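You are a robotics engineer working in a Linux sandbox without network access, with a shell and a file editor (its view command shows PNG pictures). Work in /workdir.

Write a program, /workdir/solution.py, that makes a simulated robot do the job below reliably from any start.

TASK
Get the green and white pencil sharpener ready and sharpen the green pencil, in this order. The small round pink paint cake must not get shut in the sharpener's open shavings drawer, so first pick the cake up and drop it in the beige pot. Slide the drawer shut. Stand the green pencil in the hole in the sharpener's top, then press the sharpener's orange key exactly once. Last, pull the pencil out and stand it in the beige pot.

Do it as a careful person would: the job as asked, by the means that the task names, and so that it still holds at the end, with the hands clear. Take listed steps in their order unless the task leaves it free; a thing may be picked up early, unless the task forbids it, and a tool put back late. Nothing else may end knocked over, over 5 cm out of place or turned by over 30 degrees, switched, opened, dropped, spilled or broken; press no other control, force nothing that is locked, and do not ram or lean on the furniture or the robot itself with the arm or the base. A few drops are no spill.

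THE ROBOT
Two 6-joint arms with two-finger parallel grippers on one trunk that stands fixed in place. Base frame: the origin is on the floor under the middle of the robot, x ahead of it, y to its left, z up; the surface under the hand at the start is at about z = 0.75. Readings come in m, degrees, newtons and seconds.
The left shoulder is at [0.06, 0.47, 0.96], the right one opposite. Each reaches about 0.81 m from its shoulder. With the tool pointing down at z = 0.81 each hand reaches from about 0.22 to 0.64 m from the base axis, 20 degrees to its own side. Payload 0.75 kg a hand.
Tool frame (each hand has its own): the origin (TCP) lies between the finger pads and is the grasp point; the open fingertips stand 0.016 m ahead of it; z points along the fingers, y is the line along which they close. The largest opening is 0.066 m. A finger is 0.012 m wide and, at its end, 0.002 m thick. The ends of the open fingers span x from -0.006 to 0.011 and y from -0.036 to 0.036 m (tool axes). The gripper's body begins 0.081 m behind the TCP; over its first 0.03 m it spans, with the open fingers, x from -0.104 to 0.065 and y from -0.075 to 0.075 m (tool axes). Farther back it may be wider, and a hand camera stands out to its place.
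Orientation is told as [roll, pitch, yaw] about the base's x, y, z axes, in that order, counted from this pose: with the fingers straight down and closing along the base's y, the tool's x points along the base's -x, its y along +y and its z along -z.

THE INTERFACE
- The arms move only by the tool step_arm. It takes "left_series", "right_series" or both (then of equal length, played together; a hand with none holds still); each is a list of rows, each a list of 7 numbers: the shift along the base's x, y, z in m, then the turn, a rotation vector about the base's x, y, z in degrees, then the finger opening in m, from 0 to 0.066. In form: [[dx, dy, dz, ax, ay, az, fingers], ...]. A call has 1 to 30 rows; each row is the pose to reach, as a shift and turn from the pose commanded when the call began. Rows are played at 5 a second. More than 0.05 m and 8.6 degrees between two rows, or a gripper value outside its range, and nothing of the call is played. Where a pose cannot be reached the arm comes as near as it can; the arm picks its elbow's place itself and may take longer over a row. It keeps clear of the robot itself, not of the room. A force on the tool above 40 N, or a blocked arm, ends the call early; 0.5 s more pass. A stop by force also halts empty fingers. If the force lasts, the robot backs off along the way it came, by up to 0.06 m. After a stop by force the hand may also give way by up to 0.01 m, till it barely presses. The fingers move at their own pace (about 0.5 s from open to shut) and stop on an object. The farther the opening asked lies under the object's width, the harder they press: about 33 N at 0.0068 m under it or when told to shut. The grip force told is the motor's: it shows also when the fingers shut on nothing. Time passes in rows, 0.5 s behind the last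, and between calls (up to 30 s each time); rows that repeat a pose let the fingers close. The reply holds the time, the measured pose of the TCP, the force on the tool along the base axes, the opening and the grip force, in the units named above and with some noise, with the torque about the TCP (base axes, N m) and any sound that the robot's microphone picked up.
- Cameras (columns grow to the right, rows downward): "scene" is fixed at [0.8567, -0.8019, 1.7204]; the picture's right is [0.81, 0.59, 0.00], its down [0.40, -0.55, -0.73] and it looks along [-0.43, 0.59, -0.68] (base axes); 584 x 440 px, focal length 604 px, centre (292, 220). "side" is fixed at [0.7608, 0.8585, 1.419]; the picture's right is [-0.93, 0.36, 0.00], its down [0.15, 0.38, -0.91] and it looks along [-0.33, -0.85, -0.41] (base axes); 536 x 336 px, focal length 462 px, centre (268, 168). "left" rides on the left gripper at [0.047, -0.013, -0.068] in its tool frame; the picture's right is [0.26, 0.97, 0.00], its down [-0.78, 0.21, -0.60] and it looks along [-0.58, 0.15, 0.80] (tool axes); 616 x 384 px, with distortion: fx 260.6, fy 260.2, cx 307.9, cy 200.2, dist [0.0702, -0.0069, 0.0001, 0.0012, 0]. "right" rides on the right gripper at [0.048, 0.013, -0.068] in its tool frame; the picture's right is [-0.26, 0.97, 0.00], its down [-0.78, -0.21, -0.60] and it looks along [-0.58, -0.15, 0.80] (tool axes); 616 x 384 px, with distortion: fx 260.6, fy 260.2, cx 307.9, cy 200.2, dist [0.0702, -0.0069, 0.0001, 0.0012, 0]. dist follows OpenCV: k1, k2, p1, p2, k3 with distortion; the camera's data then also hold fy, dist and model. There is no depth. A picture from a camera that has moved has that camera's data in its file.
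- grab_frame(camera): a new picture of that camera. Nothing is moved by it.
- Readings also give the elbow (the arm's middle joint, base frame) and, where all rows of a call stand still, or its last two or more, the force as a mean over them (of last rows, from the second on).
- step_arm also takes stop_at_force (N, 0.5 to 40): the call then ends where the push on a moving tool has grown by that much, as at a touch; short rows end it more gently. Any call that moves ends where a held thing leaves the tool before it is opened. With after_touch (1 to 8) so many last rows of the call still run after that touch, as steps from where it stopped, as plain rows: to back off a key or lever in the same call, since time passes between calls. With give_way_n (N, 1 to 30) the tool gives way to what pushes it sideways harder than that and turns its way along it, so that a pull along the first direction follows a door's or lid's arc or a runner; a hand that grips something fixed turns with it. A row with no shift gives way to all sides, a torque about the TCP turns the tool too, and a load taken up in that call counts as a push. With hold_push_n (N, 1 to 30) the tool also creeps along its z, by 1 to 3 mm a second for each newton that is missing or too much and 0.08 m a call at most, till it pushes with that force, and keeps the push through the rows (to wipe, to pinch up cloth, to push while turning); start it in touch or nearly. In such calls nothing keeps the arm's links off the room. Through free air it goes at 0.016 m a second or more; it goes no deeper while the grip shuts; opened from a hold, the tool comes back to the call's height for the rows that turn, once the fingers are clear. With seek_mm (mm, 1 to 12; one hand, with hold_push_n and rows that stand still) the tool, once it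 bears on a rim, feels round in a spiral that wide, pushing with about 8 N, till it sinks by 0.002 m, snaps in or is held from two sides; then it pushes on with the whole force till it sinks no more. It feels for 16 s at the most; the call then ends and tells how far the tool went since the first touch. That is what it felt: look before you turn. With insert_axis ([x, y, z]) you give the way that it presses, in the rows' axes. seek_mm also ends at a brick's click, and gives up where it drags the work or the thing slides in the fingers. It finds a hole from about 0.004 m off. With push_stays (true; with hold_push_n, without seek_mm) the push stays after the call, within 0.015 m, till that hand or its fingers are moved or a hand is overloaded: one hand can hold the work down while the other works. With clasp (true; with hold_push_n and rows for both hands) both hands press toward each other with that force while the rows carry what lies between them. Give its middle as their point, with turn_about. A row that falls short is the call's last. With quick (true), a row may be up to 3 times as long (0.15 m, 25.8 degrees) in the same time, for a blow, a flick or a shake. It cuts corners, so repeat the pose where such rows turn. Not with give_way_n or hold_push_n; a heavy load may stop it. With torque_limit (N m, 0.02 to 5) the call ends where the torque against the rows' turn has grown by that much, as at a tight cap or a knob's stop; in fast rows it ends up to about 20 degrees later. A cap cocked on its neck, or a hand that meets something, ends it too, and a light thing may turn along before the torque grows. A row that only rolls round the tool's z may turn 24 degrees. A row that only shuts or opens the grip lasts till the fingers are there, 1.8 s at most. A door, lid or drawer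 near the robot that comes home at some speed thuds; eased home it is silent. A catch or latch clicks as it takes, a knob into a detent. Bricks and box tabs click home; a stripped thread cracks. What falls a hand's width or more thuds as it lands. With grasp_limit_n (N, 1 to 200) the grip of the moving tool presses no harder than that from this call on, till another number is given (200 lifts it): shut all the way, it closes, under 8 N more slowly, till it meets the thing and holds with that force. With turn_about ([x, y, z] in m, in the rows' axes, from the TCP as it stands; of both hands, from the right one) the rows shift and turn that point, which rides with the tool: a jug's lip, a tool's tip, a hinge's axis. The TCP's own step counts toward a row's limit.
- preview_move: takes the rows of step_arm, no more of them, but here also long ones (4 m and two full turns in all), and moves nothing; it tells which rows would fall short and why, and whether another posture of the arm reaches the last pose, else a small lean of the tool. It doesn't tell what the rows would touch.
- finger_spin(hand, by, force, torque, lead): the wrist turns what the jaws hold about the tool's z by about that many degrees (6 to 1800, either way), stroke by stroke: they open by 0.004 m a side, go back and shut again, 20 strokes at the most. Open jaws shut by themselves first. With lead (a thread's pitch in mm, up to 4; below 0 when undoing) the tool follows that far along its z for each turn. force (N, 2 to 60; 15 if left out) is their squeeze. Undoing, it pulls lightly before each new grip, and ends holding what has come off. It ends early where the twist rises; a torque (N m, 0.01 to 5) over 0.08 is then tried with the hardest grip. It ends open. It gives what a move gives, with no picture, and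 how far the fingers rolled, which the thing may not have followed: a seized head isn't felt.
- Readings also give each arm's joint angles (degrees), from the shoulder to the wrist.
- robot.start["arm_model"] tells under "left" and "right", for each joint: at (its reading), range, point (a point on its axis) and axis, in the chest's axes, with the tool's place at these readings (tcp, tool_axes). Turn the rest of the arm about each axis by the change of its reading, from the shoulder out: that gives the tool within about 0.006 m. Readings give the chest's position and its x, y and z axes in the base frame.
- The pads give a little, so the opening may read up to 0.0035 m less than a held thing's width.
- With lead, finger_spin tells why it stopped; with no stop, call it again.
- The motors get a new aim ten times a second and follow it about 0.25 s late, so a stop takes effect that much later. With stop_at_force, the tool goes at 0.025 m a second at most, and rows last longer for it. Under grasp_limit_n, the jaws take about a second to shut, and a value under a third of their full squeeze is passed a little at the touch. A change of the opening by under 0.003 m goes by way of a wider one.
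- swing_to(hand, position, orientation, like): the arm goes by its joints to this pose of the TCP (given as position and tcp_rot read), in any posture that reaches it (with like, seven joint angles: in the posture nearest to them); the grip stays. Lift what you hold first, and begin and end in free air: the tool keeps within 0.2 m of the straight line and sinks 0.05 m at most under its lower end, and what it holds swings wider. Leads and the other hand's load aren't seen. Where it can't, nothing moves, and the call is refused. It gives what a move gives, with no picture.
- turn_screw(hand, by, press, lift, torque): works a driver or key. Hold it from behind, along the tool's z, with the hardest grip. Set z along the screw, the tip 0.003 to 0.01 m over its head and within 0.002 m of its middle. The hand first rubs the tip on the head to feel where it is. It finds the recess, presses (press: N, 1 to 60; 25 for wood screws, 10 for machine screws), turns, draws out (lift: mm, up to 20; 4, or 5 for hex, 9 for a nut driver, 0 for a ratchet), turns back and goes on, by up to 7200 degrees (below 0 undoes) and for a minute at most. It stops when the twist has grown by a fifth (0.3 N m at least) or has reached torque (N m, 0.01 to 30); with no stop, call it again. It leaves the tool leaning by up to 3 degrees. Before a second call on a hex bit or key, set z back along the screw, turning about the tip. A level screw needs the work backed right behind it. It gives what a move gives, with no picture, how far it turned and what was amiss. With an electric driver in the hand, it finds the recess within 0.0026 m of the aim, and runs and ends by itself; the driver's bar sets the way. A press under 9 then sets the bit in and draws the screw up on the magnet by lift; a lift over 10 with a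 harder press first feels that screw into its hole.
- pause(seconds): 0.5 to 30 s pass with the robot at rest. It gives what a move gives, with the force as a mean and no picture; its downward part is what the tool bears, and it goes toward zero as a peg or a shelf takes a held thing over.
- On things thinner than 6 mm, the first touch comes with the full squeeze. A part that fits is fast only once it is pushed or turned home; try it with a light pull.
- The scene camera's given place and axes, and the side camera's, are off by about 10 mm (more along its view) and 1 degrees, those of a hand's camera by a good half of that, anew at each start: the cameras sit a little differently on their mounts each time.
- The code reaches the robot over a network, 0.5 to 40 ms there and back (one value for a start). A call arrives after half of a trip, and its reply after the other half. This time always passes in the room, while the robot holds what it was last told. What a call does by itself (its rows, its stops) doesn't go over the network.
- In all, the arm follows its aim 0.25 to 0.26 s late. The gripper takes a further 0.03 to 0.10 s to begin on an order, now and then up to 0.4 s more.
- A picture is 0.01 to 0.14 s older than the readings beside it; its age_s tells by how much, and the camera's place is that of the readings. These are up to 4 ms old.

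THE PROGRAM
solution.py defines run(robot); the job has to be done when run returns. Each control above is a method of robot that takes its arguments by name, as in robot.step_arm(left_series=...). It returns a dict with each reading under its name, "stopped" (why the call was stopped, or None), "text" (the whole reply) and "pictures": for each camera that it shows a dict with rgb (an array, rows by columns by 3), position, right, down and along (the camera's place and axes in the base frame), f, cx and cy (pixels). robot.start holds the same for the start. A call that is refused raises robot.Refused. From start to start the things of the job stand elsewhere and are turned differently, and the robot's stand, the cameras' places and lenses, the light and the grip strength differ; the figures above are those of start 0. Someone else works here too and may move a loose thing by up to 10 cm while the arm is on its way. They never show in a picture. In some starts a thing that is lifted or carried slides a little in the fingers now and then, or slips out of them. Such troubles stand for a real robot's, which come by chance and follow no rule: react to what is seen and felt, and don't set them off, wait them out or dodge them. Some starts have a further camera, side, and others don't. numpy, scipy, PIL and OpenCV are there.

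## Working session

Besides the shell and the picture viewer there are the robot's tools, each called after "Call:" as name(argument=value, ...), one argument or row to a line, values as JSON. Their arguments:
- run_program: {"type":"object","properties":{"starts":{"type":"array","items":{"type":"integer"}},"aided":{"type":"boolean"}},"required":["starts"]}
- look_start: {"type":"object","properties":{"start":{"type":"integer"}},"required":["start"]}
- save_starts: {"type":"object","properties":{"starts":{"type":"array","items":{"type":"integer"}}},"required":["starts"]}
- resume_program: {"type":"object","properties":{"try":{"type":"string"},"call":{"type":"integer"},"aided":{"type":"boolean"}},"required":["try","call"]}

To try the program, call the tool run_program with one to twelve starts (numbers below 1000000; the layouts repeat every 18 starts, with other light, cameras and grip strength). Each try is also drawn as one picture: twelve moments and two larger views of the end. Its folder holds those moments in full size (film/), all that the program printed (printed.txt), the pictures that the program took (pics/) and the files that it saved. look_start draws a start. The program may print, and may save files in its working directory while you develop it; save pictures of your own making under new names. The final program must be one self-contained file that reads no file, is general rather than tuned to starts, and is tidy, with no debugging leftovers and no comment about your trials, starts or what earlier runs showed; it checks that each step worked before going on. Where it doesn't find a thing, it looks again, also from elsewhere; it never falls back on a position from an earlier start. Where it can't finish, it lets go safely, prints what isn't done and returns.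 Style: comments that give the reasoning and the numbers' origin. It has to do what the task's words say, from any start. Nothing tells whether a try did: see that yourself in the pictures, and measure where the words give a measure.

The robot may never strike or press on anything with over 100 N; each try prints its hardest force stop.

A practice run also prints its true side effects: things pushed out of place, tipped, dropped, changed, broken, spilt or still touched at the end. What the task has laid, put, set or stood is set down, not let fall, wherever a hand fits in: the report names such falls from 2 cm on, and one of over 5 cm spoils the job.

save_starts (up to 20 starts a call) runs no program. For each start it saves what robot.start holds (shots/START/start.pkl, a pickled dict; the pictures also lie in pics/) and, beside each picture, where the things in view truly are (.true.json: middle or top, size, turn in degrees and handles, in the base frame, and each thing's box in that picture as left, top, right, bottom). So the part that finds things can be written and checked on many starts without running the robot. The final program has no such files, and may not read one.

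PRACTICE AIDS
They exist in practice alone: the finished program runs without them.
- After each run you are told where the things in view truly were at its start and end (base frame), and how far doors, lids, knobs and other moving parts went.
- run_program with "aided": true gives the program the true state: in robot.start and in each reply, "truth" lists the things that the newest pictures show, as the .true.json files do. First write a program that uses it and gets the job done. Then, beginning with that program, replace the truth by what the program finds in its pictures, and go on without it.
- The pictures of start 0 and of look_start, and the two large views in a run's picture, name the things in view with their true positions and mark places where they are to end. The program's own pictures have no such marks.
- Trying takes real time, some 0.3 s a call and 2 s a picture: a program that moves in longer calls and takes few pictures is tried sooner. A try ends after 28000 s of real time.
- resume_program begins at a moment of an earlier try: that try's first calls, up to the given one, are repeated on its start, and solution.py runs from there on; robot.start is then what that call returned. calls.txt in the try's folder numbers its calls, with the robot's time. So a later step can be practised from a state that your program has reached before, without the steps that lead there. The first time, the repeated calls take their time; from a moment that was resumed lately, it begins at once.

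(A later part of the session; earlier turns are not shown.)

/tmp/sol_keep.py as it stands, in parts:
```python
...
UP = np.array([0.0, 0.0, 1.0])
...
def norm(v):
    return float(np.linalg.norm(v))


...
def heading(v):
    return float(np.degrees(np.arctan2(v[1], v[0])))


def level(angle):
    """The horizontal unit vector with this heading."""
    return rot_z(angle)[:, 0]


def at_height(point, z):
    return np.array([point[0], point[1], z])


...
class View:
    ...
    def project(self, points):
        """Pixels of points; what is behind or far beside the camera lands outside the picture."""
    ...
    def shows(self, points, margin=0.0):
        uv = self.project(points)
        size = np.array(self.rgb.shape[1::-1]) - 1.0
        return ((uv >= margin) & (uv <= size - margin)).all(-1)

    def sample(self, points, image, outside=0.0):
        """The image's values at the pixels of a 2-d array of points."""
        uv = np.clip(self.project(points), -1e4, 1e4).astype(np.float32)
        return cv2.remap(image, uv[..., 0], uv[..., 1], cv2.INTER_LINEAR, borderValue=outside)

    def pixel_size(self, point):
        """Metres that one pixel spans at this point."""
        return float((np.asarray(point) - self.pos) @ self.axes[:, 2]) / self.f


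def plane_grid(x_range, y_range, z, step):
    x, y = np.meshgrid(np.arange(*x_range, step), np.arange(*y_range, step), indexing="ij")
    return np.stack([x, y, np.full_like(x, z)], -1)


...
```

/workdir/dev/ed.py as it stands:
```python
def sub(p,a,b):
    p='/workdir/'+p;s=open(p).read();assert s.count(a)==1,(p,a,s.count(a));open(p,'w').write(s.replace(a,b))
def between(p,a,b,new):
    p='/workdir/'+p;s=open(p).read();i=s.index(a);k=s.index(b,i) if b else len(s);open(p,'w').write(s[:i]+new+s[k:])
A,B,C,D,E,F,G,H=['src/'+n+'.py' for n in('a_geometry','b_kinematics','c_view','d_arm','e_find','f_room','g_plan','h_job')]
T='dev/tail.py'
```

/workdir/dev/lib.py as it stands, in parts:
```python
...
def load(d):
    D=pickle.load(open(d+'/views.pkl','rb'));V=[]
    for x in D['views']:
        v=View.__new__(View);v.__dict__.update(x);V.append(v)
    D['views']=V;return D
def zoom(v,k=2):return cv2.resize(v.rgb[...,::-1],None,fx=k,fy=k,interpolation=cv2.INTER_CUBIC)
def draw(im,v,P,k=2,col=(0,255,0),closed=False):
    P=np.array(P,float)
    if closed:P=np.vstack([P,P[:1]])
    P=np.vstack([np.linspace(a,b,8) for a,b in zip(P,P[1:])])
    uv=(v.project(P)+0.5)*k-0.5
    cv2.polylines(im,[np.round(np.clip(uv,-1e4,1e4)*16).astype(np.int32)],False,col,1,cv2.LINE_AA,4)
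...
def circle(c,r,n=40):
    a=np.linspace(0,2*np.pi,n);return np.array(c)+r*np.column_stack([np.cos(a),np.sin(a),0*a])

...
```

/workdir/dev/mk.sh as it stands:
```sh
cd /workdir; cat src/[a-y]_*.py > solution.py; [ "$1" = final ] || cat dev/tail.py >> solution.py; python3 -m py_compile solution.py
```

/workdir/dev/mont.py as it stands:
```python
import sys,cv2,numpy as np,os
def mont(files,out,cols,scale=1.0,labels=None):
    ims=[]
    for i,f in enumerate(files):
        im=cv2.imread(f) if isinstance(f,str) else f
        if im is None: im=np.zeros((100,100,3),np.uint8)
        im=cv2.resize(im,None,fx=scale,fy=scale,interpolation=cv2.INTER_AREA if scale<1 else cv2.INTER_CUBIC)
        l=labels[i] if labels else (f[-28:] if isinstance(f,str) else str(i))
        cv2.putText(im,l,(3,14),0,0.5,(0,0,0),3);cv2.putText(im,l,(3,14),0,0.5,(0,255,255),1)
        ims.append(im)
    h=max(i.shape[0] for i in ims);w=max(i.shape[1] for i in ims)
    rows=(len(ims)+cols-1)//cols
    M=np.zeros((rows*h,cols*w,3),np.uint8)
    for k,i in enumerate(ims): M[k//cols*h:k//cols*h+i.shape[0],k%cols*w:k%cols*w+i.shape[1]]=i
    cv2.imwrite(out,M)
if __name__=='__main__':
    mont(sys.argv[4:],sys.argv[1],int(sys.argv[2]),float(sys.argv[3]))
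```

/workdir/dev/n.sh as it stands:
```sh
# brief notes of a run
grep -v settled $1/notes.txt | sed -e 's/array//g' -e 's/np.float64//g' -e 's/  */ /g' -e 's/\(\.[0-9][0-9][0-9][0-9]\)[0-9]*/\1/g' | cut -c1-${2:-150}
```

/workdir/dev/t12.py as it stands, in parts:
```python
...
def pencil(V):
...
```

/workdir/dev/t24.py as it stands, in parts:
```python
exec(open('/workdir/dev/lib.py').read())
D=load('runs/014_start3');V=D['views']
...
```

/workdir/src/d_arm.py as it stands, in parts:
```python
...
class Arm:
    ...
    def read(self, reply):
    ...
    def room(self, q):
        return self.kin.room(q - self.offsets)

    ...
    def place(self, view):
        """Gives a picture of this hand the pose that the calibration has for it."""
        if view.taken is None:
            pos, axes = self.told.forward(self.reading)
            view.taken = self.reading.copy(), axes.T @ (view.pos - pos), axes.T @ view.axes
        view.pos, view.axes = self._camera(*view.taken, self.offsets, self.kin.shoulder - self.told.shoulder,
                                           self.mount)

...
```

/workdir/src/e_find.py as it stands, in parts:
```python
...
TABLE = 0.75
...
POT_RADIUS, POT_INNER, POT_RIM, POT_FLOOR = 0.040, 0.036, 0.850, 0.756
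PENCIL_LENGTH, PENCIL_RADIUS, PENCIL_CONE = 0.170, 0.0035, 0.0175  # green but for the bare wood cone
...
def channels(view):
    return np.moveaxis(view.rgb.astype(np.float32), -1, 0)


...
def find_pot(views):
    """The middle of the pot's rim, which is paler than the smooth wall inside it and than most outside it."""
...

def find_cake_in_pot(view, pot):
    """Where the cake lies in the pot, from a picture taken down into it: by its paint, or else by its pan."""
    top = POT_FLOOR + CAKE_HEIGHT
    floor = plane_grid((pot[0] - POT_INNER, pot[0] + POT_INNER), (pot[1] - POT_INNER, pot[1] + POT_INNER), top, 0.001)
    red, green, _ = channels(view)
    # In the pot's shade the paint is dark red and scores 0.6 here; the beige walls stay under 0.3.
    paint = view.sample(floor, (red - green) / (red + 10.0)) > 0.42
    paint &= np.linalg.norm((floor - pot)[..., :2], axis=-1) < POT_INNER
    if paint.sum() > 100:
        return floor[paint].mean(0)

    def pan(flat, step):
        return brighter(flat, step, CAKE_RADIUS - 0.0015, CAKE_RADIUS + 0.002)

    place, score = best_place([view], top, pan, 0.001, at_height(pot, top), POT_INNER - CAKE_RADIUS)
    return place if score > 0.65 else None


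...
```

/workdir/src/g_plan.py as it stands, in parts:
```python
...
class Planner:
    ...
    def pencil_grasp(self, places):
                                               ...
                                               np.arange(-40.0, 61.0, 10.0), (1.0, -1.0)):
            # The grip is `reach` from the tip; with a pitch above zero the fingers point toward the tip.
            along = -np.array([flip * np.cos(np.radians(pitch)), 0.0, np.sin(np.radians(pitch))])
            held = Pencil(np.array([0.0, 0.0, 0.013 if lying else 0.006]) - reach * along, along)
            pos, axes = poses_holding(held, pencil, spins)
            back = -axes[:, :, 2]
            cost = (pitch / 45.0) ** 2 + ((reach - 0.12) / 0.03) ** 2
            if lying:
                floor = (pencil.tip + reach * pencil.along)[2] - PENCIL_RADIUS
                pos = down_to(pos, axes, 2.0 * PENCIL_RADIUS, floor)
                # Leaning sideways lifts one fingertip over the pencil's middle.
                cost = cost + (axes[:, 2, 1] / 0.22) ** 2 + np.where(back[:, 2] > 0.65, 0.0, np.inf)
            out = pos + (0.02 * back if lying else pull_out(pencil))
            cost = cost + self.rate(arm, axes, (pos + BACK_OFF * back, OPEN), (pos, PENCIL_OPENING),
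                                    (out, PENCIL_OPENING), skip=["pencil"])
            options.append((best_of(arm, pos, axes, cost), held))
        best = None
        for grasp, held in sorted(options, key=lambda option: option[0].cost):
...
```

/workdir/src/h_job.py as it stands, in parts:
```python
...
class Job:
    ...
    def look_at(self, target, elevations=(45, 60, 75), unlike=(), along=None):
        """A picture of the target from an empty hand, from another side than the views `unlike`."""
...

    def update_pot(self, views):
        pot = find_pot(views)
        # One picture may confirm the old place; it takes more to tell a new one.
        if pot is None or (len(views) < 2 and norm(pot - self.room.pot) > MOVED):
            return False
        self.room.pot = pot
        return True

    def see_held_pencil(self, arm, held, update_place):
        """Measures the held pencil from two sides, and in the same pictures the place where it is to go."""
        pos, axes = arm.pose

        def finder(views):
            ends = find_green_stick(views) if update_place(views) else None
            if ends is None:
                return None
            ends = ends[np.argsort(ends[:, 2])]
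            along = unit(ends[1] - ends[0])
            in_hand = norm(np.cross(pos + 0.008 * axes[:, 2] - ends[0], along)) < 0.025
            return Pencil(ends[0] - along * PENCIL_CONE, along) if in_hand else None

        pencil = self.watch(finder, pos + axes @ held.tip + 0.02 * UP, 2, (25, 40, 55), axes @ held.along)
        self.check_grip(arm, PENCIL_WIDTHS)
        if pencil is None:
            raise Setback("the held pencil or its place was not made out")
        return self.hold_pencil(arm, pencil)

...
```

View /tmp/a.png

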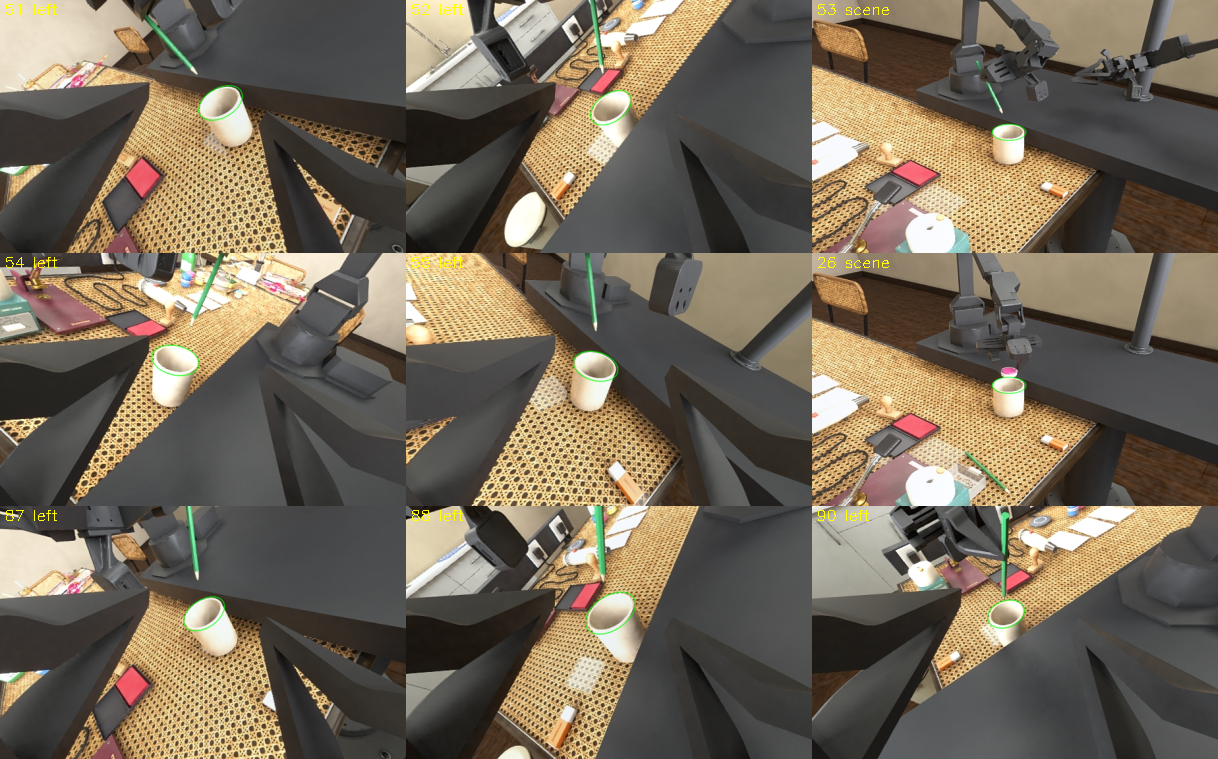

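```bash
cd /workdir; cat > dev/t25.py <<'E'
exec(open('/workdir/dev/lib.py').read())
def pot_outline(view, image, places, margin):
    away = places - view.pos
    distance = np.linalg.norm(away[:, :2], axis=1)[:, None]
    edge = np.arccos(np.clip(-POT_RADIUS / distance, -1.0, 1.0))
    share = np.linspace(-1.0, 1.0, 14)
    angle = np.arctan2(away[:, 1], away[:, 0])[:, None] + np.hstack([edge * share, np.pi + (np.pi - edge) * share[1:-1:2], edge * np.repeat([-1, 1], 5)])
    up = np.r_[[1.0] * 14, [-1.0] * 6, np.tile(np.linspace(-0.7, 0.7, 5), 2)] * np.ones_like(angle)
    up[distance[:, 0] < POT_RADIUS] = 1.0
    def shell(more):
        points = places[:, None] + np.stack([(POT_RADIUS + more) * np.cos(angle), (POT_RADIUS + more) * np.sin(angle), up * (0.05 + more) - 0.05], -1)
        return view.sample(points, image, np.nan)
    return np.nan_to_num(np.clip((shell(-margin) - shell(margin)) / 0.15, -1.0, 1.0)).mean(1)
def img(v):
    b=cv2.morphologyEx(channels(v)[2],cv2.MORPH_OPEN,np.ones((5,5)));return b/np.percentile(channels(v)[2],99.5)
grid=plane_grid((0.2,0.76),(-0.5,0.26),POT_RIM,0.004).reshape(-1,3)
import re
for d in sys.argv[1:]:
    D=load(d);V=D['views']
    pot=find_pot([v for v in V[:12] if v.located]);print(d,pot);out=[]
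    for k,v in enumerate(V[:60]):
        if not v.shows(pot):continue
        im=img(v);s=np.concatenate([pot_outline(v,im,g,0.003) for g in np.array_split(grid,4)]);near=np.linalg.norm(grid-pot,axis=1)
        fine=plane_grid((pot[0]-.01,pot[0]+.01),(pot[1]-.01,pot[1]+.01),POT_RIM,0.0007).reshape(-1,3);sf=pot_outline(v,im,fine,0.0015)
        e=(fine[sf>sf.max()-0.03].mean(0)-pot)[:2]*1e3
        out.append('%d%s %.0f/%.0f (%.0f,%.0f)'%(k,v.cam[0],100*s[near<0.007].max(),100*s[near>0.02].max(),*e))
    print(' | '.join(out))
E
time python3 dev/t25.py runs/014_start3 runs/010_start7 runs/014_start10 runs/013_start12
```

```text
runs/014_start3 [ 0.2486 -0.1759  0.85  ]
0s 100/69 (-2,-4) | 2r 33/68 (0,0) | 3r 100/69 (-1,-1) | 4r 65/70 (-2,-2) | 7l 67/65 (1,-2) | 8l 100/67 (0,-4) | 9l 100/44 (-1,-3) | 13s 100/69 (-2,-3) | 15r 56/61 (0,1) | 16r 100/67 (-1,-1) | 17r 58/75 (-1,-2) | 20l 70/73 (1,-3) | 21l 100/65 (0,-4) | 22l 99/55 (-1,-3) | 26s 88/69 (-1,-2) | 27l 96/74 (0,-5) | 28r 100/58 (1,-0) | 30s 47/69 (-2,-4) | 32s 77/70 (-2,-2) | 35l 71/68 (-4,-7) | 36s 42/70 (-4,-1) | 37l 86/84 (-6,-8) | 39s 44/66 (-4,-2) | 41l 90/92 (-6,-8) | 42s 49/67 (-5,-3) | 44s 62/67 (1,-0) | 46s 100/67 (-2,-3) | 49s 53/67 (-1,-3) | 51l 96/44 (-1,-3) | 52l 71/51 (5,-2) | 53s 100/70 (-2,-3) | 54l 98/70 (3,-3) | 55l 100/37 (-1,-2) | 56s 100/70 (-2,-3) | 58r 60/61 (1,0) | 59r 100/64 (-1,-1)
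runs/010_start7 [ 0.3093 -0.1144  0.85  ]
0s 100/62 (-2,0) | 1r 63/55 (-0,-1) | 2r 87/58 (-1,-0) | 3r 89/76 (-1,-1) | 4r 80/73 (-1,-1) | 7l 80/82 (-1,-1) | 8l 81/52 (-1,-3) | 9l 100/49 (-2,-3) | 11l 47/80 (-1,-3) | 13s 87/64 (-5,2) | 14r 100/56 (-1,-1) | 16s 100/60 (-2,0) | 18s 100/64 (-1,-0) | 20s 100/62 (-2,1) | 22s 78/57 (-1,-0) | 26s 82/60 (-2,-0) | 27l 75/76 (-3,-4) | 29s 70/59 (-2,-0) | 30l 62/68 (-4,-6) | 32s 100/66 (-2,0) | 34s 100/58 (-2,0) | 36s 100/61 (-2,0) | 37r 78/80 (-2,-0) | 38r 72/66 (1,-1) | 39s 100/63 (-2,0) | 40s 100/62 (-2,0) | 41r 75/73 (-1,-1) | 42r 77/63 (-1,-1) | 43s 17/60 (-4,-1) | 44s 17/61 (-5,-1) | 45r 69/67 (-1,-1) | 46r 79/57 (-1,-1) | 47s 20/61 (-5,-1) | 48s 100/62 (-2,0) | 49r 98/67 (-1,-1) | 50r 90/48 (-1,-0) | 51r 88/70 (-1,-0) | 52r 80/71 (-1,-1) | 55l 67/62 (-1,-1) | 56l 83/53 (-1,-2) | 57l 100/60 (-2,-3) | 59l 47/81 (-1,-3)
runs/014_start10 [ 0.2463 -0.0544  0.85  ]
0s 100/82 (-3,-3) | 2r 87/66 (-1,1) | 3r 100/73 (-1,1) | 4r 100/62 (-0,-1) | 7l 53/70 (1,-3) | 8l 100/67 (-0,-2) | 9l 100/53 (-1,-2) | 13s 96/82 (-1,-1) | 14r 88/72 (-0,-0) | 15l 100/64 (-1,-1) | 17s 43/82 (-5,-3) | 19s 100/81 (-3,-3) | 23s 90/81 (-3,-3) | 26s 75/79 (-2,-1) | 28s 74/80 (-2,-1) | 30s 63/80 (-2,-2) | 33s 98/79 (-3,-3) | 35l 100/60 (-0,-4) | 36l 55/58 (0,-2) | 37s 100/84 (-3,-3) | 38l 49/58 (9,-4) | 39l 98/59 (-0,-4) | 40s 100/84 (-3,-3) | 41r 83/71 (-0,-1) | 42l 99/71 (-1,-2) | 43s 85/83 (-0,-1)
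runs/013_start12 [ 0.3085 -0.2037  0.85  ]
0s 100/69 (-3,-4) | 1r 100/69 (-1,-1) | 2r 50/64 (-0,-0) | 3r 67/70 (-1,-1) | 4r 58/75 (1,-3) | 7l 80/67 (-0,-4) | 8l 70/43 (-0,-4) | 9l 77/59 (-1,-4) | 11l 70/74 (-1,-5) | 13s 97/70 (-0,-1) | 14l 91/66 (-0,-2) | 15r 100/63 (-0,-1) | 17s 41/70 (0,-2) | 19s 99/73 (-4,-5) | 21s 56/73 (-1,-2) | 23s 99/73 (-4,-5) | 26l 97/86 (-3,-5) | 27s 94/73 (-3,-4) | 29l 40/72 (-3,-5) | 30s 100/71 (-3,-4) | 31l 90/75 (-4,-6) | 33s 99/70 (-3,-5) | 35s 78/71 (-3,-2) | 37s 100/71 (-3,-4) | 38r 100/76 (-1,-1) | 39r 47/63 (-1,-0) | 40r 78/75 (-2,-0) | 41r 48/80 (-0,-4) | 44l 70/69 (-0,-4) | 45l 73/46 (-1,-5) | 46l 77/60 (-1,-5) | 48l 70/76 (-1,-5) | 50l 100/61 (-2,-4) | 51l 98/68 (2,-3) | 52s 100/73 (-3,-4) | 53l 98/66 (1,-4) | 54l 100/56 (-1,-4) | 55s 100/73 (-3,-4) | 56r 97/65 (-0,-3) | 57r 97/41 (-1,-2) | 58s 97/73 (-3,-4)
real	1m7.031s
user	1m3.848s
sys	0m5.134s
```

```bash
cd /workdir; cat > dev/t26.py <<'E'
exec(open('/workdir/dev/lib.py').read())
ims=[]
for d,k in(('runs/014_start3',55),('runs/014_start3',53),('runs/013_start12',53),('runs/013_start12',52)):
    D=load(d);V=D['views'];pot=find_pot([v for v in V[:12] if v.located]);v=V[k]
    z=int(330/(0.12/v.pixel_size(pot)));im=zoom(v,z)
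    for zz in(0.85,0.75):draw(im,v,circle(at_height(pot,zz),0.04),z)
    c=(v.project(at_height(pot,0.8))*z).astype(int);im=cv2.copyMakeBorder(im,300,300,300,300,0);ims.append(im[c[1]+100:c[1]+500,c[0]+150:c[0]+450])
cv2.imwrite('/tmp/a.png',np.hstack(ims))
E
python3 dev/t26.py
```

```text
(no output)
```

View /tmp/a.png

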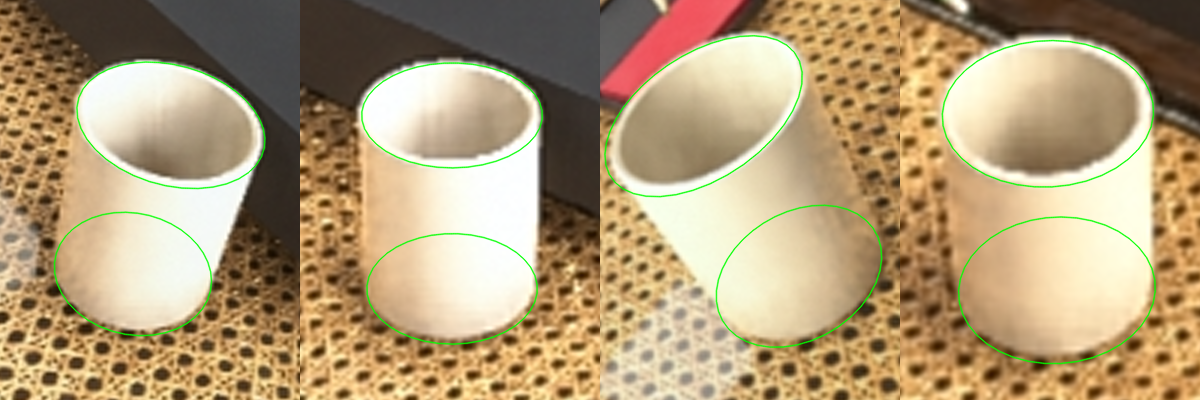

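```bash
cd /workdir; python3 - <<'EOF'
exec(open('/workdir/dev/ed.py').read())
sub(E,'def find_cake_in_pot','''def pot_is_at(view, pot):
    """Whether the pot's pale outline is where it was. This holds up from low angles, where the rim is lost."""
    away = pot - view.pos
    edge = np.degrees(np.arccos(max(-POT_RADIUS / (norm(away[:2]) + 1e-6), -1.0)))
    # The outline as (angle, height): the far side of the rim, the two flanks and the near side of the foot.
    outline = [(angle, 1.0) for angle in np.linspace(-edge, edge, 14)]
    if edge < 180.0:
        outline += product((-edge, edge), np.linspace(-0.7, 0.7, 5))
        outline += [(angle, -1.0) for angle in np.linspace(edge, 360.0 - edge, 8)[1:-1]]
    shifts = plane_grid((-0.024, 0.025), (-0.024, 0.025), 0.0, 0.0015).reshape(-1, 3)
    blue = channels(view)[2]
    smooth = cv2.morphologyEx(blue, cv2.MORPH_OPEN, np.ones((5, 5))) / np.percentile(blue, 99.5)   # weave goes dark
    half = (POT_RIM - TABLE - 0.004) / 2.0      # its foot is rounded

    def shell(more):
        points = [(POT_RADIUS + more) * level(heading(away) + angle) + (height * (half + more) - half) * UP
                  for angle, height in outline]
        return view.sample(pot + shifts[:, None] + points, smooth, np.nan)

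    score = np.nan_to_num(np.clip((shell(-0.002) - shell(0.002)) / 0.2, -1.0, 1.0)).mean(1)
    return score.max() > 0.6 and norm(shifts[score > score.max() - 0.03].mean(0)) < 0.005


def find_cake_in_pot''')
between(H,'    def update_pot','    def see_held_pencil','''    def update_pot(self, views):
        if any(pot_is_at(view, self.room.pot) for view in views):
            return True
        # Its rim is best seen from above; one picture is too little to tell a new place.
        pot = find_pot(views + [self.look_at(self.room.pot, (60, 75), views)])
        if pot is not None:
            self.room.pot = pot
        return pot is not None

''')
EOF
cat > dev/t25.py <<'E'
exec(open('/workdir/dev/lib.py').read())
for d in sys.argv[1:]:
    D=load(d);V=D['views']
    pot=find_pot([v for v in V[:12] if v.located]);out='';fp={0.008:0,0.012:0,0.03:0,0.06:0};n=0
    for k,v in enumerate(V[:60]):
        if not v.shows(pot):continue
        out+='%d%s%s '%(k,v.cam[0],'+' if pot_is_at(v,pot) else '-')
        n+=4
        for r in fp:fp[r]+=sum(pot_is_at(v,pot+r*level(a+17*k)) for a in range(0,360,90))
    print(d,out,fp,n)
E
time python3 dev/t25.py runs/014_start3 runs/010_start7 runs/014_start10 runs/013_start12
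```

```text
runs/014_start3 0s+ 2r- 3r+ 4r- 7l+ 8l+ 9l+ 13s+ 15r- 16r+ 17r- 20l+ 21l+ 22l+ 26s+ 27l+ 28r+ 30s- 32s+ 35l- 36s- 37l- 39s- 41l- 42s- 44s- 46s+ 49s- 51l+ 52l- 53s+ 54l+ 55l+ 56s+ 58r- 59r+  {0.008: np.int64(5), 0.012: np.int64(2), 0.03: np.int64(0), 0.06: np.int64(0)} 144
runs/010_start7 0s+ 1r- 2r+ 3r+ 4r+ 7l+ 8l+ 9l+ 11l- 13s+ 14r+ 16s+ 18s+ 20s+ 22s+ 26s+ 27l+ 29s+ 30l- 32s+ 34s+ 36s+ 37r+ 38r- 39s+ 40s+ 41r+ 42r+ 43s- 44s- 45r+ 46r+ 47s- 48s+ 49r+ 50r+ 51r+ 52r+ 55l+ 56l+ 57l+ 59l-  {0.008: np.int64(1), 0.012: np.int64(0), 0.03: np.int64(0), 0.06: np.int64(0)} 168
runs/014_start10 0s+ 2r+ 3r+ 4r+ 7l- 8l+ 9l+ 13s+ 14r+ 15l+ 17s- 19s+ 23s+ 26s+ 28s+ 30s- 33s+ 35l+ 36l- 37s+ 38l- 39l+ 40s+ 41r+ 42l+ 43s+  {0.008: np.int64(1), 0.012: np.int64(0), 0.03: np.int64(0), 0.06: np.int64(0)} 104
runs/013_start12 0s+ 1r+ 2r- 3r+ 4r- 7l+ 8l+ 9l+ 11l+ 13s+ 14l+ 15r+ 17s- 19s+ 21s- 23s+ 26l+ 27s+ 29l- 30s+ 31l+ 33s+ 35s+ 37s+ 38r+ 39r- 40r+ 41r- 44l+ 45l+ 46l+ 48l+ 50l+ 51l+ 52s+ 53l+ 54l+ 55s+ 56r+ 57r+ 58s+  {0.008: np.int64(2), 0.012: np.int64(0), 0.03: np.int64(0), 0.06: np.int64(0)} 164
real	1m5.035s
user	1m0.102s
sys	0m4.777s
```

```bash
cd /workdir; python3 - <<'EOF'
exec(open('/workdir/dev/ed.py').read())
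sub(G,'''                floor = (pencil.tip + reach * pencil.along)[2] - PENCIL_RADIUS
''','''                # Aimed 2 mm too low, the soft arm rests its fingertips on the table, below the pencil's middle.
                floor = (pencil.tip + reach * pencil.along)[2] - PENCIL_RADIUS - 0.002
''')
EOF
sh dev/mk.sh
```

```text
(no output)
```

Call:
run_program(
  starts=[36,37,38,40],
)

```text
start 36: the program ran to its end; ended at 480 s after 222 calls; force stops 0; side effects: none; picture: runs/015_start36/film.png
truly, at the start (base frame, m): rose paint cake middle [0.511, 0.027, 0.756], turned -112.0 degrees; brush pot middle [0.226, -0.261, 0.8], turned -38.0 degrees; shavings drawer middle [0.54, -0.072, 0.772], slid to 0.054 (shut 0.0, open 0.055); coloured pencil middle [0.388, -0.186, 0.753], turned 16.0 degrees; sharpener hole top [0.614, -0.07, 0.823], turned -89.0 degrees; sharpener key middle [0.586, -0.071, 0.867], slid to -0.0 (shut 0.0, open 0.003); rubber stamp middle [0.45, -0.41, 0.789], turned -78.0 degrees; eraser middle [0.3, 0.0, 0.756], turned -90.0 degrees; ink pad middle [0.449, -0.315, 0.756], turned -90.0 degrees; ink pad lid middle [0.521, -0.315, 0.753], turned to 180.0 degrees (shut 0.0, open 180.0); dryer switch middle [0.59, -0.5, 0.805], slid to 0.0 (shut 0.0, open 0.01); embosser lever middle [0.649, -0.19, 0.846], turned to -24.0 degrees (shut -24.0, open 1.0); craft dryer middle [0.555, -0.5, 0.776], turned 180.0 degrees; electric pencil sharpener middle [0.614, -0.07, 0.808], turned -89.0 degrees; blank watercolour card middle [0.51, -0.603, 0.75], turned -83.0 degrees; card embosser middle [0.65, -0.19, 0.775], turned -90.0 degrees
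truly, at the end (base frame, m): rose paint cake middle [0.216, -0.258, 0.762], turned -124.0 degrees; brush pot middle [0.226, -0.261, 0.8], turned -38.0 degrees; shavings drawer middle [0.594, -0.071, 0.772], slid to 0.0 (shut 0.0, open 0.055); coloured pencil middle [0.22, -0.248, 0.826], turned -83.0 degrees; sharpener hole top [0.614, -0.07, 0.823], turned -89.0 degrees; sharpener key middle [0.586, -0.071, 0.867], slid to -0.0 (shut 0.0, open 0.003); rubber stamp middle [0.45, -0.41, 0.789], turned -78.0 degrees; ink pad middle [0.449, -0.315, 0.756], turned -90.0 degrees; dryer switch middle [0.59, -0.5, 0.805], slid to 0.0 (shut 0.0, open 0.01); ink pad lid middle [0.521, -0.315, 0.753], turned to 180.0 degrees (shut 0.0, open 180.0); craft dryer middle [0.555, -0.5, 0.776], turned 180.0 degrees; blank watercolour card middle [0.51, -0.603, 0.75], turned -83.0 degrees
truly, parts that move: shavings drawer slides from 0 (shut) to 55 (open) mm: 54 at the start, 0 to 54 on the way, 0 at the end; sharpener key slides from 0 (shut) to 3 (open) mm: -0 at the start, -0 to 3 on the way, -0 at the end; ink pad lid turns from 0 (shut) to 180 (open) degrees: 180 at the start, 180 to 180 on the way, 180 at the end; dryer switch slides from 0 (shut) to 10 (open) mm: 0 at the start, 0 to 0 on the way, 0 at the end; embosser lever turns from -24 (shut) to 1 (open) degrees: -24 at the start, -24 to -24 on the way, -24 at the end
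done

start 37: the program ran to its end; ended at 543 s after 240 calls; force stops 0; side effects: none; picture: runs/015_start37/film.png
truly, at the start (base frame, m): rose paint cake middle [0.498, 0.012, 0.756], turned 17.0 degrees; brush pot middle [0.294, -0.282, 0.8], turned -107.0 degrees; shavings drawer middle [0.54, -0.072, 0.772], slid to 0.054 (shut 0.0, open 0.055); coloured pencil middle [0.319, -0.138, 0.753], turned -24.0 degrees; sharpener hole top [0.614, -0.07, 0.823], turned -89.0 degrees; sharpener key middle [0.586, -0.071, 0.867], slid to -0.0 (shut 0.0, open 0.003); eraser middle [0.3, 0.0, 0.756], turned -90.0 degrees; ink pad middle [0.449, -0.315, 0.756], turned -90.0 degrees; rubber stamp middle [0.45, -0.41, 0.789], turned -78.0 degrees; ink pad lid middle [0.521, -0.315, 0.753], turned to 180.0 degrees (shut 0.0, open 180.0); electric pencil sharpener middle [0.614, -0.07, 0.808], turned -89.0 degrees; embosser lever middle [0.649, -0.19, 0.846], turned to -24.0 degrees (shut -24.0, open 1.0); dryer switch middle [0.59, -0.5, 0.805], slid to 0.0 (shut 0.0, open 0.01); craft dryer middle [0.555, -0.5, 0.776], turned 180.0 degrees
truly, at the end (base frame, m): rose paint cake middle [0.285, -0.283, 0.762], turned -5.0 degrees; brush pot middle [0.294, -0.282, 0.8], turned -107.0 degrees; shavings drawer middle [0.594, -0.071, 0.772], slid to 0.0 (shut 0.0, open 0.055); coloured pencil middle [0.296, -0.296, 0.826], turned 94.0 degrees; sharpener hole top [0.614, -0.07, 0.823], turned -89.0 degrees; sharpener key middle [0.586, -0.071, 0.867], slid to -0.0 (shut 0.0, open 0.003); rubber stamp middle [0.45, -0.41, 0.789], turned -78.0 degrees; ink pad middle [0.449, -0.315, 0.756], turned -90.0 degrees; dryer switch middle [0.59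, -0.5, 0.805], slid to 0.0 (shut 0.0, open 0.01); ink pad lid middle [0.521, -0.315, 0.753], turned to 180.0 degrees (shut 0.0, open 180.0); craft dryer middle [0.555, -0.5, 0.776], turned 180.0 degrees; blank watercolour card middle [0.51, -0.603, 0.75], turned -83.0 degrees
truly, parts that move: shavings drawer slides from 0 (shut) to 55 (open) mm: 54 at the start, -0 to 54 on the way, 0 at the end; sharpener key slides from 0 (shut) to 3 (open) mm: -0 at the start, -0 to 3 on the way, -0 at the end; ink pad lid turns from 0 (shut) to 180 (open) degrees: 180 at the start, 180 to 180 on the way, 180 at the end; embosser lever turns from -24 (shut) to 1 (open) degrees: -24 at the start, -24 to -24 on the way, -24 at the end; dryer switch slides from 0 (shut) to 10 (open) mm: 0 at the start, 0 to 0 on the way, 0 at the end
setback: it is no longer where it was
solution.py:135: RuntimeWarning: invalid value encountered in arccos
  at_shoulder = np.degrees(np.arccos((self.upper ** 2 + d * d - self.fore ** 2) / (2 * self.upper * d)))
solution.py:136: RuntimeWarning: invalid value encountered in arccos
  at_wrist = np.degrees(np.arccos((self.fore ** 2 + d * d - self.upper ** 2) / (2 * self.fore * d)))
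done

start 38: the program ran to its end; ended at 583 s after 265 calls; force stops 1, the hardest at 40 N; side effects: none; picture: runs/015_start38/film.png
truly, at the start (base frame, m): rose paint cake middle [0.514, 0.015, 0.756], turned 35.0 degrees; brush pot middle [0.306, -0.232, 0.8], turned -80.0 degrees; shavings drawer middle [0.54, -0.072, 0.772], slid to 0.054 (shut 0.0, open 0.055); coloured pencil middle [0.417, 0.001, 0.753], turned 161.0 degrees; sharpener hole top [0.614, -0.07, 0.823], turned -89.0 degrees; sharpener key middle [0.586, -0.071, 0.867], slid to -0.0 (shut 0.0, open 0.003); eraser middle [0.3, 0.0, 0.756], turned -90.0 degrees; electric pencil sharpener middle [0.614, -0.07, 0.808], turned -89.0 degrees; ink pad middle [0.449, -0.315, 0.756], turned -90.0 degrees; rubber stamp middle [0.45, -0.41, 0.789], turned -78.0 degrees; embosser lever middle [0.649, -0.19, 0.846], turned to -24.0 degrees (shut -24.0, open 1.0); ink pad lid middle [0.521, -0.315, 0.753], turned to 180.0 degrees (shut 0.0, open 180.0)
truly, at the end (base frame, m): rose paint cake middle [0.304, -0.23, 0.762], turned 25.0 degrees; brush pot middle [0.306, -0.232, 0.8], turned -80.0 degrees; shavings drawer middle [0.594, -0.071, 0.772], slid to 0.0 (shut 0.0, open 0.055); coloured pencil middle [0.304, -0.218, 0.826], turned -87.0 degrees; sharpener hole top [0.614, -0.07, 0.823], turned -89.0 degrees; sharpener key middle [0.586, -0.071, 0.867], slid to -0.0 (shut 0.0, open 0.003); rubber stamp middle [0.45, -0.41, 0.789], turned -78.0 degrees; ink pad middle [0.449, -0.315, 0.756], turned -90.0 degrees; dryer switch middle [0.59, -0.5, 0.805], slid to 0.0 (shut 0.0, open 0.01); ink pad lid middle [0.521, -0.315, 0.753], turned to 180.0 degrees (shut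 0.0, open 180.0); craft dryer middle [0.555, -0.5, 0.776], turned 180.0 degrees; blank watercolour card middle [0.51, -0.603, 0.75], turned -83.0 degrees
truly, parts that move: shavings drawer slides from 0 (shut) to 55 (open) mm: 54 at the start, 0 to 54 on the way, 0 at the end; sharpener key slides from 0 (shut) to 3 (open) mm: -0 at the start, -0 to 3 on the way, -0 at the end; embosser lever turns from -24 (shut) to 1 (open) degrees: -24 at the start, -24 to -24 on the way, -24 at the end; ink pad lid turns from 0 (shut) to 180 (open) degrees: 180 at the start, 180 to 180 on the way, 180 at the end; dryer switch slides from 0 (shut) to 10 (open) mm: 0 at the start, 0 to 0 on the way, 0 at the end
setback: stopped in row 3 (left hand): the force on the tool passed its limit at 40 N (the readings are from after the stop); the commanded pose is now the measured one
done

start 40: the program ran to its end; ended at 434 s after 203 calls; force stops 0; side effects: none; picture: runs/015_start40/film.png
truly, at the start (base frame, m): rose paint cake middle [0.495, -0.14, 0.756], turned -86.0 degrees; brush pot middle [0.232, -0.063, 0.8], turned -110.0 degrees; shavings drawer middle [0.54, -0.022, 0.772], slid to 0.054 (shut 0.0, open 0.055); coloured pencil middle [0.449, -0.097, 0.753], turned 78.0 degrees; sharpener hole top [0.614, -0.02, 0.823], turned -89.0 degrees; sharpener key middle [0.586, -0.021, 0.867], slid to -0.0 (shut 0.0, open 0.003); eraser middle [0.3, 0.05, 0.756], turned -90.0 degrees; rubber stamp middle [0.45, -0.36, 0.789], turned -78.0 degrees; ink pad middle [0.449, -0.265, 0.756], turned -90.0 degrees; electric pencil sharpener middle [0.614, -0.02, 0.808], turned -89.0 degrees; ink pad lid middle [0.521, -0.265, 0.753], turned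 to 180.0 degrees (shut 0.0, open 180.0); embosser lever middle [0.649, -0.14, 0.846], turned to -24.0 degrees (shut -24.0, open 1.0); dryer switch middle [0.59, -0.45, 0.805], slid to 0.0 (shut 0.0, open 0.01); craft dryer middle [0.555, -0.45, 0.776], turned 180.0 degrees
truly, at the end (base frame, m): rose paint cake middle [0.223, -0.06, 0.762], turned -102.0 degrees; brush pot middle [0.232, -0.063, 0.8], turned -110.0 degrees; shavings drawer middle [0.594, -0.021, 0.772], slid to 0.0 (shut 0.0, open 0.055); coloured pencil middle [0.229, -0.049, 0.826], turned -88.0 degrees; sharpener hole top [0.614, -0.02, 0.823], turned -89.0 degrees; sharpener key middle [0.586, -0.021, 0.867], slid to -0.0 (shut 0.0, open 0.003); rubber stamp middle [0.45, -0.36, 0.789], turned -78.0 degrees; ink pad middle [0.449, -0.265, 0.756], turned -90.0 degrees; dryer switch middle [0.59, -0.45, 0.805], slid to 0.0 (shut 0.0, open 0.01); craft dryer middle [0.555, -0.45, 0.776], turned 180.0 degrees; blank watercolour card middle [0.51, -0.553, 0.75], turned -83.0 degrees; ink pad lid middle [0.521, -0.265, 0.753], turned to 180.0 degrees (shut 0.0, open 180.0)
truly, parts that move: shavings drawer slides from 0 (shut) to 55 (open) mm: 54 at the start, -0 to 54 on the way, 0 at the end; sharpener key slides from 0 (shut) to 3 (open) mm: -0 at the start, -0 to 2.2 on the way, -0 at the end; ink pad lid turns from 0 (shut) to 180 (open) degrees: 180 at the start, 180 to 180 on the way, 180 at the end; embosser lever turns from -24 (shut) to 1 (open) degrees: -24 at the start, -24 to -24 on the way, -24 at the end; dryer switch slides from 0 (shut) to 10 (open) mm: 0 at the start, 0 to 0 on the way, 0 at the end
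done
```

```bash
cd /workdir; for d in runs/015*; do echo $d; sh dev/n.sh $d 110| grep -E 'SETB|SOUND|took|unloc|False|standing|sharpener Sh' | tr '\n' ';' | sed -e "s/{'heard': //g" -e 's/Pencil(tip=//g' -e 's/Sharpener(hole=//'; echo; done
```

```text
runs/015_start36
111 v13 took [-0.1 0.6 0.7] w 40.0;153 v17 SOUND 'click'};164 v19 sharpener ([ 0.613, -0.068, 0.866]), front=([-0.9974, -0.0715, 0. ]), drawer=(2.7755e-1;183 v20 took [1. 0.7 1.4] w 6.7;252 v29 standing ([ 0.6141, -0.0703, 0.8249]), along=([-0.0319, 0.0274, 0.9991]));267 v30 unlocated right;275 v31 SOUND 'click'};295 v34 standing ([ 0.6143, -0.0698, 0.8239]), along=([0.0215, 0.0351, 0.9992]));312 v35 took [-0. -0.1 -0.1] w 6.0;336 v36 unlocated left;366 v39 unlocated left;460 v50 standing ([ 0.2269, -0.2965, 0.7574]), along=([-0.075 , 0.5761, 0.8139]));
runs/015_start37
104 v13 SETBACK it is no longer where it was;210 v26 took [ 0.6 -0.3 0.9] w 40.2;263 v31 SOUND 'click'};276 v33 sharpener ([ 0.6077, -0.0718, 0.866 ]), front=([-0.9989, -0.0476, 0. ]), drawer=(-0.000;294 v34 took [0.3 0.1 2.2] w 6.9;354 v42 standing ([ 0.61 , -0.0709, 0.8228]), along=([-0.0277, 0.049 , 0.9984]));380 v44 SOUND 'click'};400 v47 standing ([ 0.6103, -0.0708, 0.8278]), along=([-0.0396, -0.0248, 0.9989]));408 v48 unlocated right;416 v48 took [-0.1 0.3 -0.5] w 5.1;528 v57 standing ([ 0.2869, -0.248 , 0.7605]), along=([ 0.0512, -0.5842, 0.81 ]));
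runs/015_start38
121 v13 took [ 0.2 0.8 -1.4] w 40.1;130 v14 SETBACK stopped in row 3 (left hand): the force on the tool passed its limit at 40 N (the readings are;249 v27 took [ 0.4 -0.3 0.3] w 40.2;287 v31 SOUND 'click'};298 v33 sharpener ([ 0.6025, -0.0679, 0.866 ]), front=([-0.9995, -0.0322, 0. ]), drawer=(0.0005;318 v34 took [0.7 1.9 3.2] w 5.6;390 v42 standing ([ 0.604 , -0.0683, 0.8252]), along=([-0.0398, -0.0139, 0.9991]));412 v44 SOUND 'click'};435 v47 standing ([ 0.6039, -0.0687, 0.8252]), along=([0.0291, 0.0325, 0.999 ]));461 v48 took [-0.2 -0.3 0. ] w 5.6;560 v57 standing ([ 0.2957, -0.2609, 0.7623]), along=([-0.0265, 0.5719, 0.8199]));
runs/015_start40
116 v13 took [-0.1 0.1 0.7] w 40.1;154 v17 SOUND 'click'};168 v19 sharpener ([ 0.6185, -0.0158, 0.866 ]), front=([-0.9988, -0.0499, 0. ]), drawer=(0.0010;184 v20 took [0.8 0. 1.4] w 6.5;270 v28 standing ([ 0.6197, -0.0165, 0.8262]), along=([-0.0283, 0.0364, 0.9989]));278 v29 unlocated right;288 v30 SOUND 'click'};312 v33 standing ([ 0.6196, -0.0162, 0.8246]), along=([-0.0376, 0.0091, 0.9992]));326 v34 took [ 0.7 -0.6 0.2] w 5.0;391 v39 unlocated left;414 v43 standing ([ 0.2362, -0.0935, 0.7584]), along=([-0.0203, 0.5781, 0.8157]));
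```

```bash
cd /workdir; sh dev/n.sh runs/015_start38 120 | sed -n 1,12p; awk '$1>=121 && $1<=140' runs/015_start38/moves.txt | cut -c1-200; echo; sh dev/n.sh runs/015_start40 120 | grep -A2 press_key;  awk '$1>=283 && $1<=291' runs/015_start40/moves.txt | cut -c1-200; echo;  sh dev/n.sh runs/015_start36 100 | tail -22 | head -19
```

```text
87 v12 survey cake [0.5036 0.0168 0.761 ] pot [ 0.2959 -0.2291 0.85 ] Sharpener(hole=([ 0.6026, -0.068 , 0.866 ]), front
87 v12 >> drop_cake
97 v12 approach ('l c4.3 t22 h-59', ([0.5013, 0.0208, 0.7681]))
121 v13 took [ 0.2 0.8 -1.4] w 40.1
123 v13 approach ('l c2.7 t45 h-70', ([ 0.2933, -0.2202, 0.8688]))
129 v14 pot True [ 0.2959 -0.2291 0.85 ]
130 v14 SETBACK stopped in row 3 (left hand): the force on the tool passed its limit at 40 N (the readings are from afte
134 v14 >> <<run_path>.Arm object at 0x7fdd87fdf110>
136 v14 approach ('l c0.1 t22 h-60', ([ 0.3279, -0.1052, 0.7691]))
226 v26 survey cake [ 0.3292 -0.1106 0.7609] pot [ 0.2951 -0.2291 0.85 ] Sharpener(hole=([ 0.6026, -0.068 , 0.866 ]), fr
226 v26 >> drop_cake
235 v26 approach ('r c0.7 t0 h40', ([ 0.3292, -0.1106, 0.7669]))
123 l n4 want [ 0.53 -7.99  7.42 -0.17  0.63  0.54] err [-0.06  0.68 -0.58  0.01  0.43  0.09] push [ 0.1  -1.18  0.25 -0.47  0.43  0.08] F [4.1, -2.7, -3.1] w 40.1 []
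129 l n23 want [-28.32  11.79 -36.01   9.9   -0.18 -23.72] err [-0.2   1.17 -1.08  0.17  0.8  -0.43] push [-0.08  1.18 -0.35 -0.25  0.18 -0.02] F [9.1, -28.7, -0.7] w 40.1 []
136 l n3 want [ 0.    1.54 -6.89 -0.07  5.35  0.11] err [ 0.01 -0.22 -3.61  0.11  1.58 -0.04] push [-0.08  1.18 -0.35 -0.47  0.43  0.08] F [-3.9, 12.3, 1.3] w 40.1 []
140 l n13 want [  6.08 -10.74  37.91   1.37  -3.06  -4.46] err [-0.03 -1.93  0.82  0.21 -0.92 -0.38] push [ 0.1  -1.18  0.25 -0.25  0.18 -0.02] F [7.0, -16.5, 1.3] w 40.1 []

270 v28 >> press_key
270 v28 >> stand_pencil_in_hole
272 v28 approach ('r c2.0 t40 h20', ([ 0.5853, -0.019 , 0.8961]))
283 r n1 want [-0.03 -0.27  0.28 -0.01 -0.06  0.02] err [-0.03  0.25 -0.1  -0.03  0.26 -0.08] push [-0.2  -1.39  0.2  -0.64  0.07 -0.05] F [-0.2, -2.1, -2.1] w 0.0 []
285 r n1 want [ 0.03 -0.25  0.1   0.03 -0.26  0.08] err [ 0.17  0.18 -0.   -0.11  0.02 -0.  ] push [ 0.21 -1.5   0.2  -0.46  0.05 -0.05] F [1.8, 2.5, -2.7] w 0.0 []
286 r n1 want [-0.17 -0.18  0.    0.11 -0.02  0.  ] err [-0.03  0.05 -0.01 -0.22  0.09 -0.11] push [-0.18 -1.53  0.2  -0.33  0.05 -0.05] F [4.9, 5.9, -0.1] w 0.0 []
288 r n5 want [ 0.03  0.75  1.19 -0.58 -1.91  1.23] err [-0.05 -0.35 -0.2  -0.61  0.53 -0.35] push [ 0.21  1.2   0.2  -0.64  0.05 -0.05] F [2.9, 3.0, 6.5] w 0.0 []
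290 r n4 want [ 0.63 -5.49  1.75  1.85  3.63 -1.29] err [-0.03 -0.01 -0.12  0.47  0.13 -0.55] push [ 0.21 -1.53  0.2  -0.33  0.34 -0.03] F [8.0, 12.0, 0.4] w 0.0 []

253 v29 approach ('r c2.0 t40 h29', ([ 0.58 , -0.0733, 0.8961]))
267 v30 unlocated right
275 v31 SOUND {'heard': 'click'}
277 v31 >> stand_pencil_in_pot
295 v34 standing Pencil(tip=([ 0.6143, -0.0698, 0.8239]), along=([0.0215, 0.0351, 0.9992]))
298 v34 approach ('r c0.5 t88 h-1', ([ 0.6111, -0.0651, 0.9539]))
312 v35 took [-0. -0.1 -0.1] w 6.0
312 v35 held [-129.8 -0. 6.3] [ 1. -0.0009 -0.0018] tip [ 0.6143 -0.0698 0.8239] hole [ 0.6129 -0.06
315 v35 approach ('r c0.3 t64 h106', ([ 0.2278, -0.2332, 0.8767]))
336 v36 unlocated left
348 v38 pot True [ 0.2261 -0.2591 0.85 ]
348 v38 held [-131.6 -0.3 6.7] [ 0.9999 0.0026 -0.0103] tip [ 0.2263 -0.2307 0.9035] hole [ 0.6129 -
366 v39 unlocated left
383 v41 pot True [ 0.2261 -0.2591 0.85 ]
383 v41 held [-136.4 1.3 1.6] [1. 0.0041 0.0047] tip [ 0.231 -0.2356 0.8678] hole [ 0.6129 -0.0685 0
400 v44 pot True [ 0.2261 -0.2591 0.85 ]
400 v44 held [-130.7 -0.7 7.2] [ 0.9999 0.0071 -0.01 ] tip [ 0.2225 -0.2239 0.8725] hole [ 0.6129 -0
425 v47 pot True [ 0.2261 -0.2591 0.85 ]
425 v47 held [-131.3 -1.2 7. ] [ 0.9999 0.009 -0.0081] tip [ 0.2261 -0.2308 0.8695] hole [ 0.6129 -0
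```

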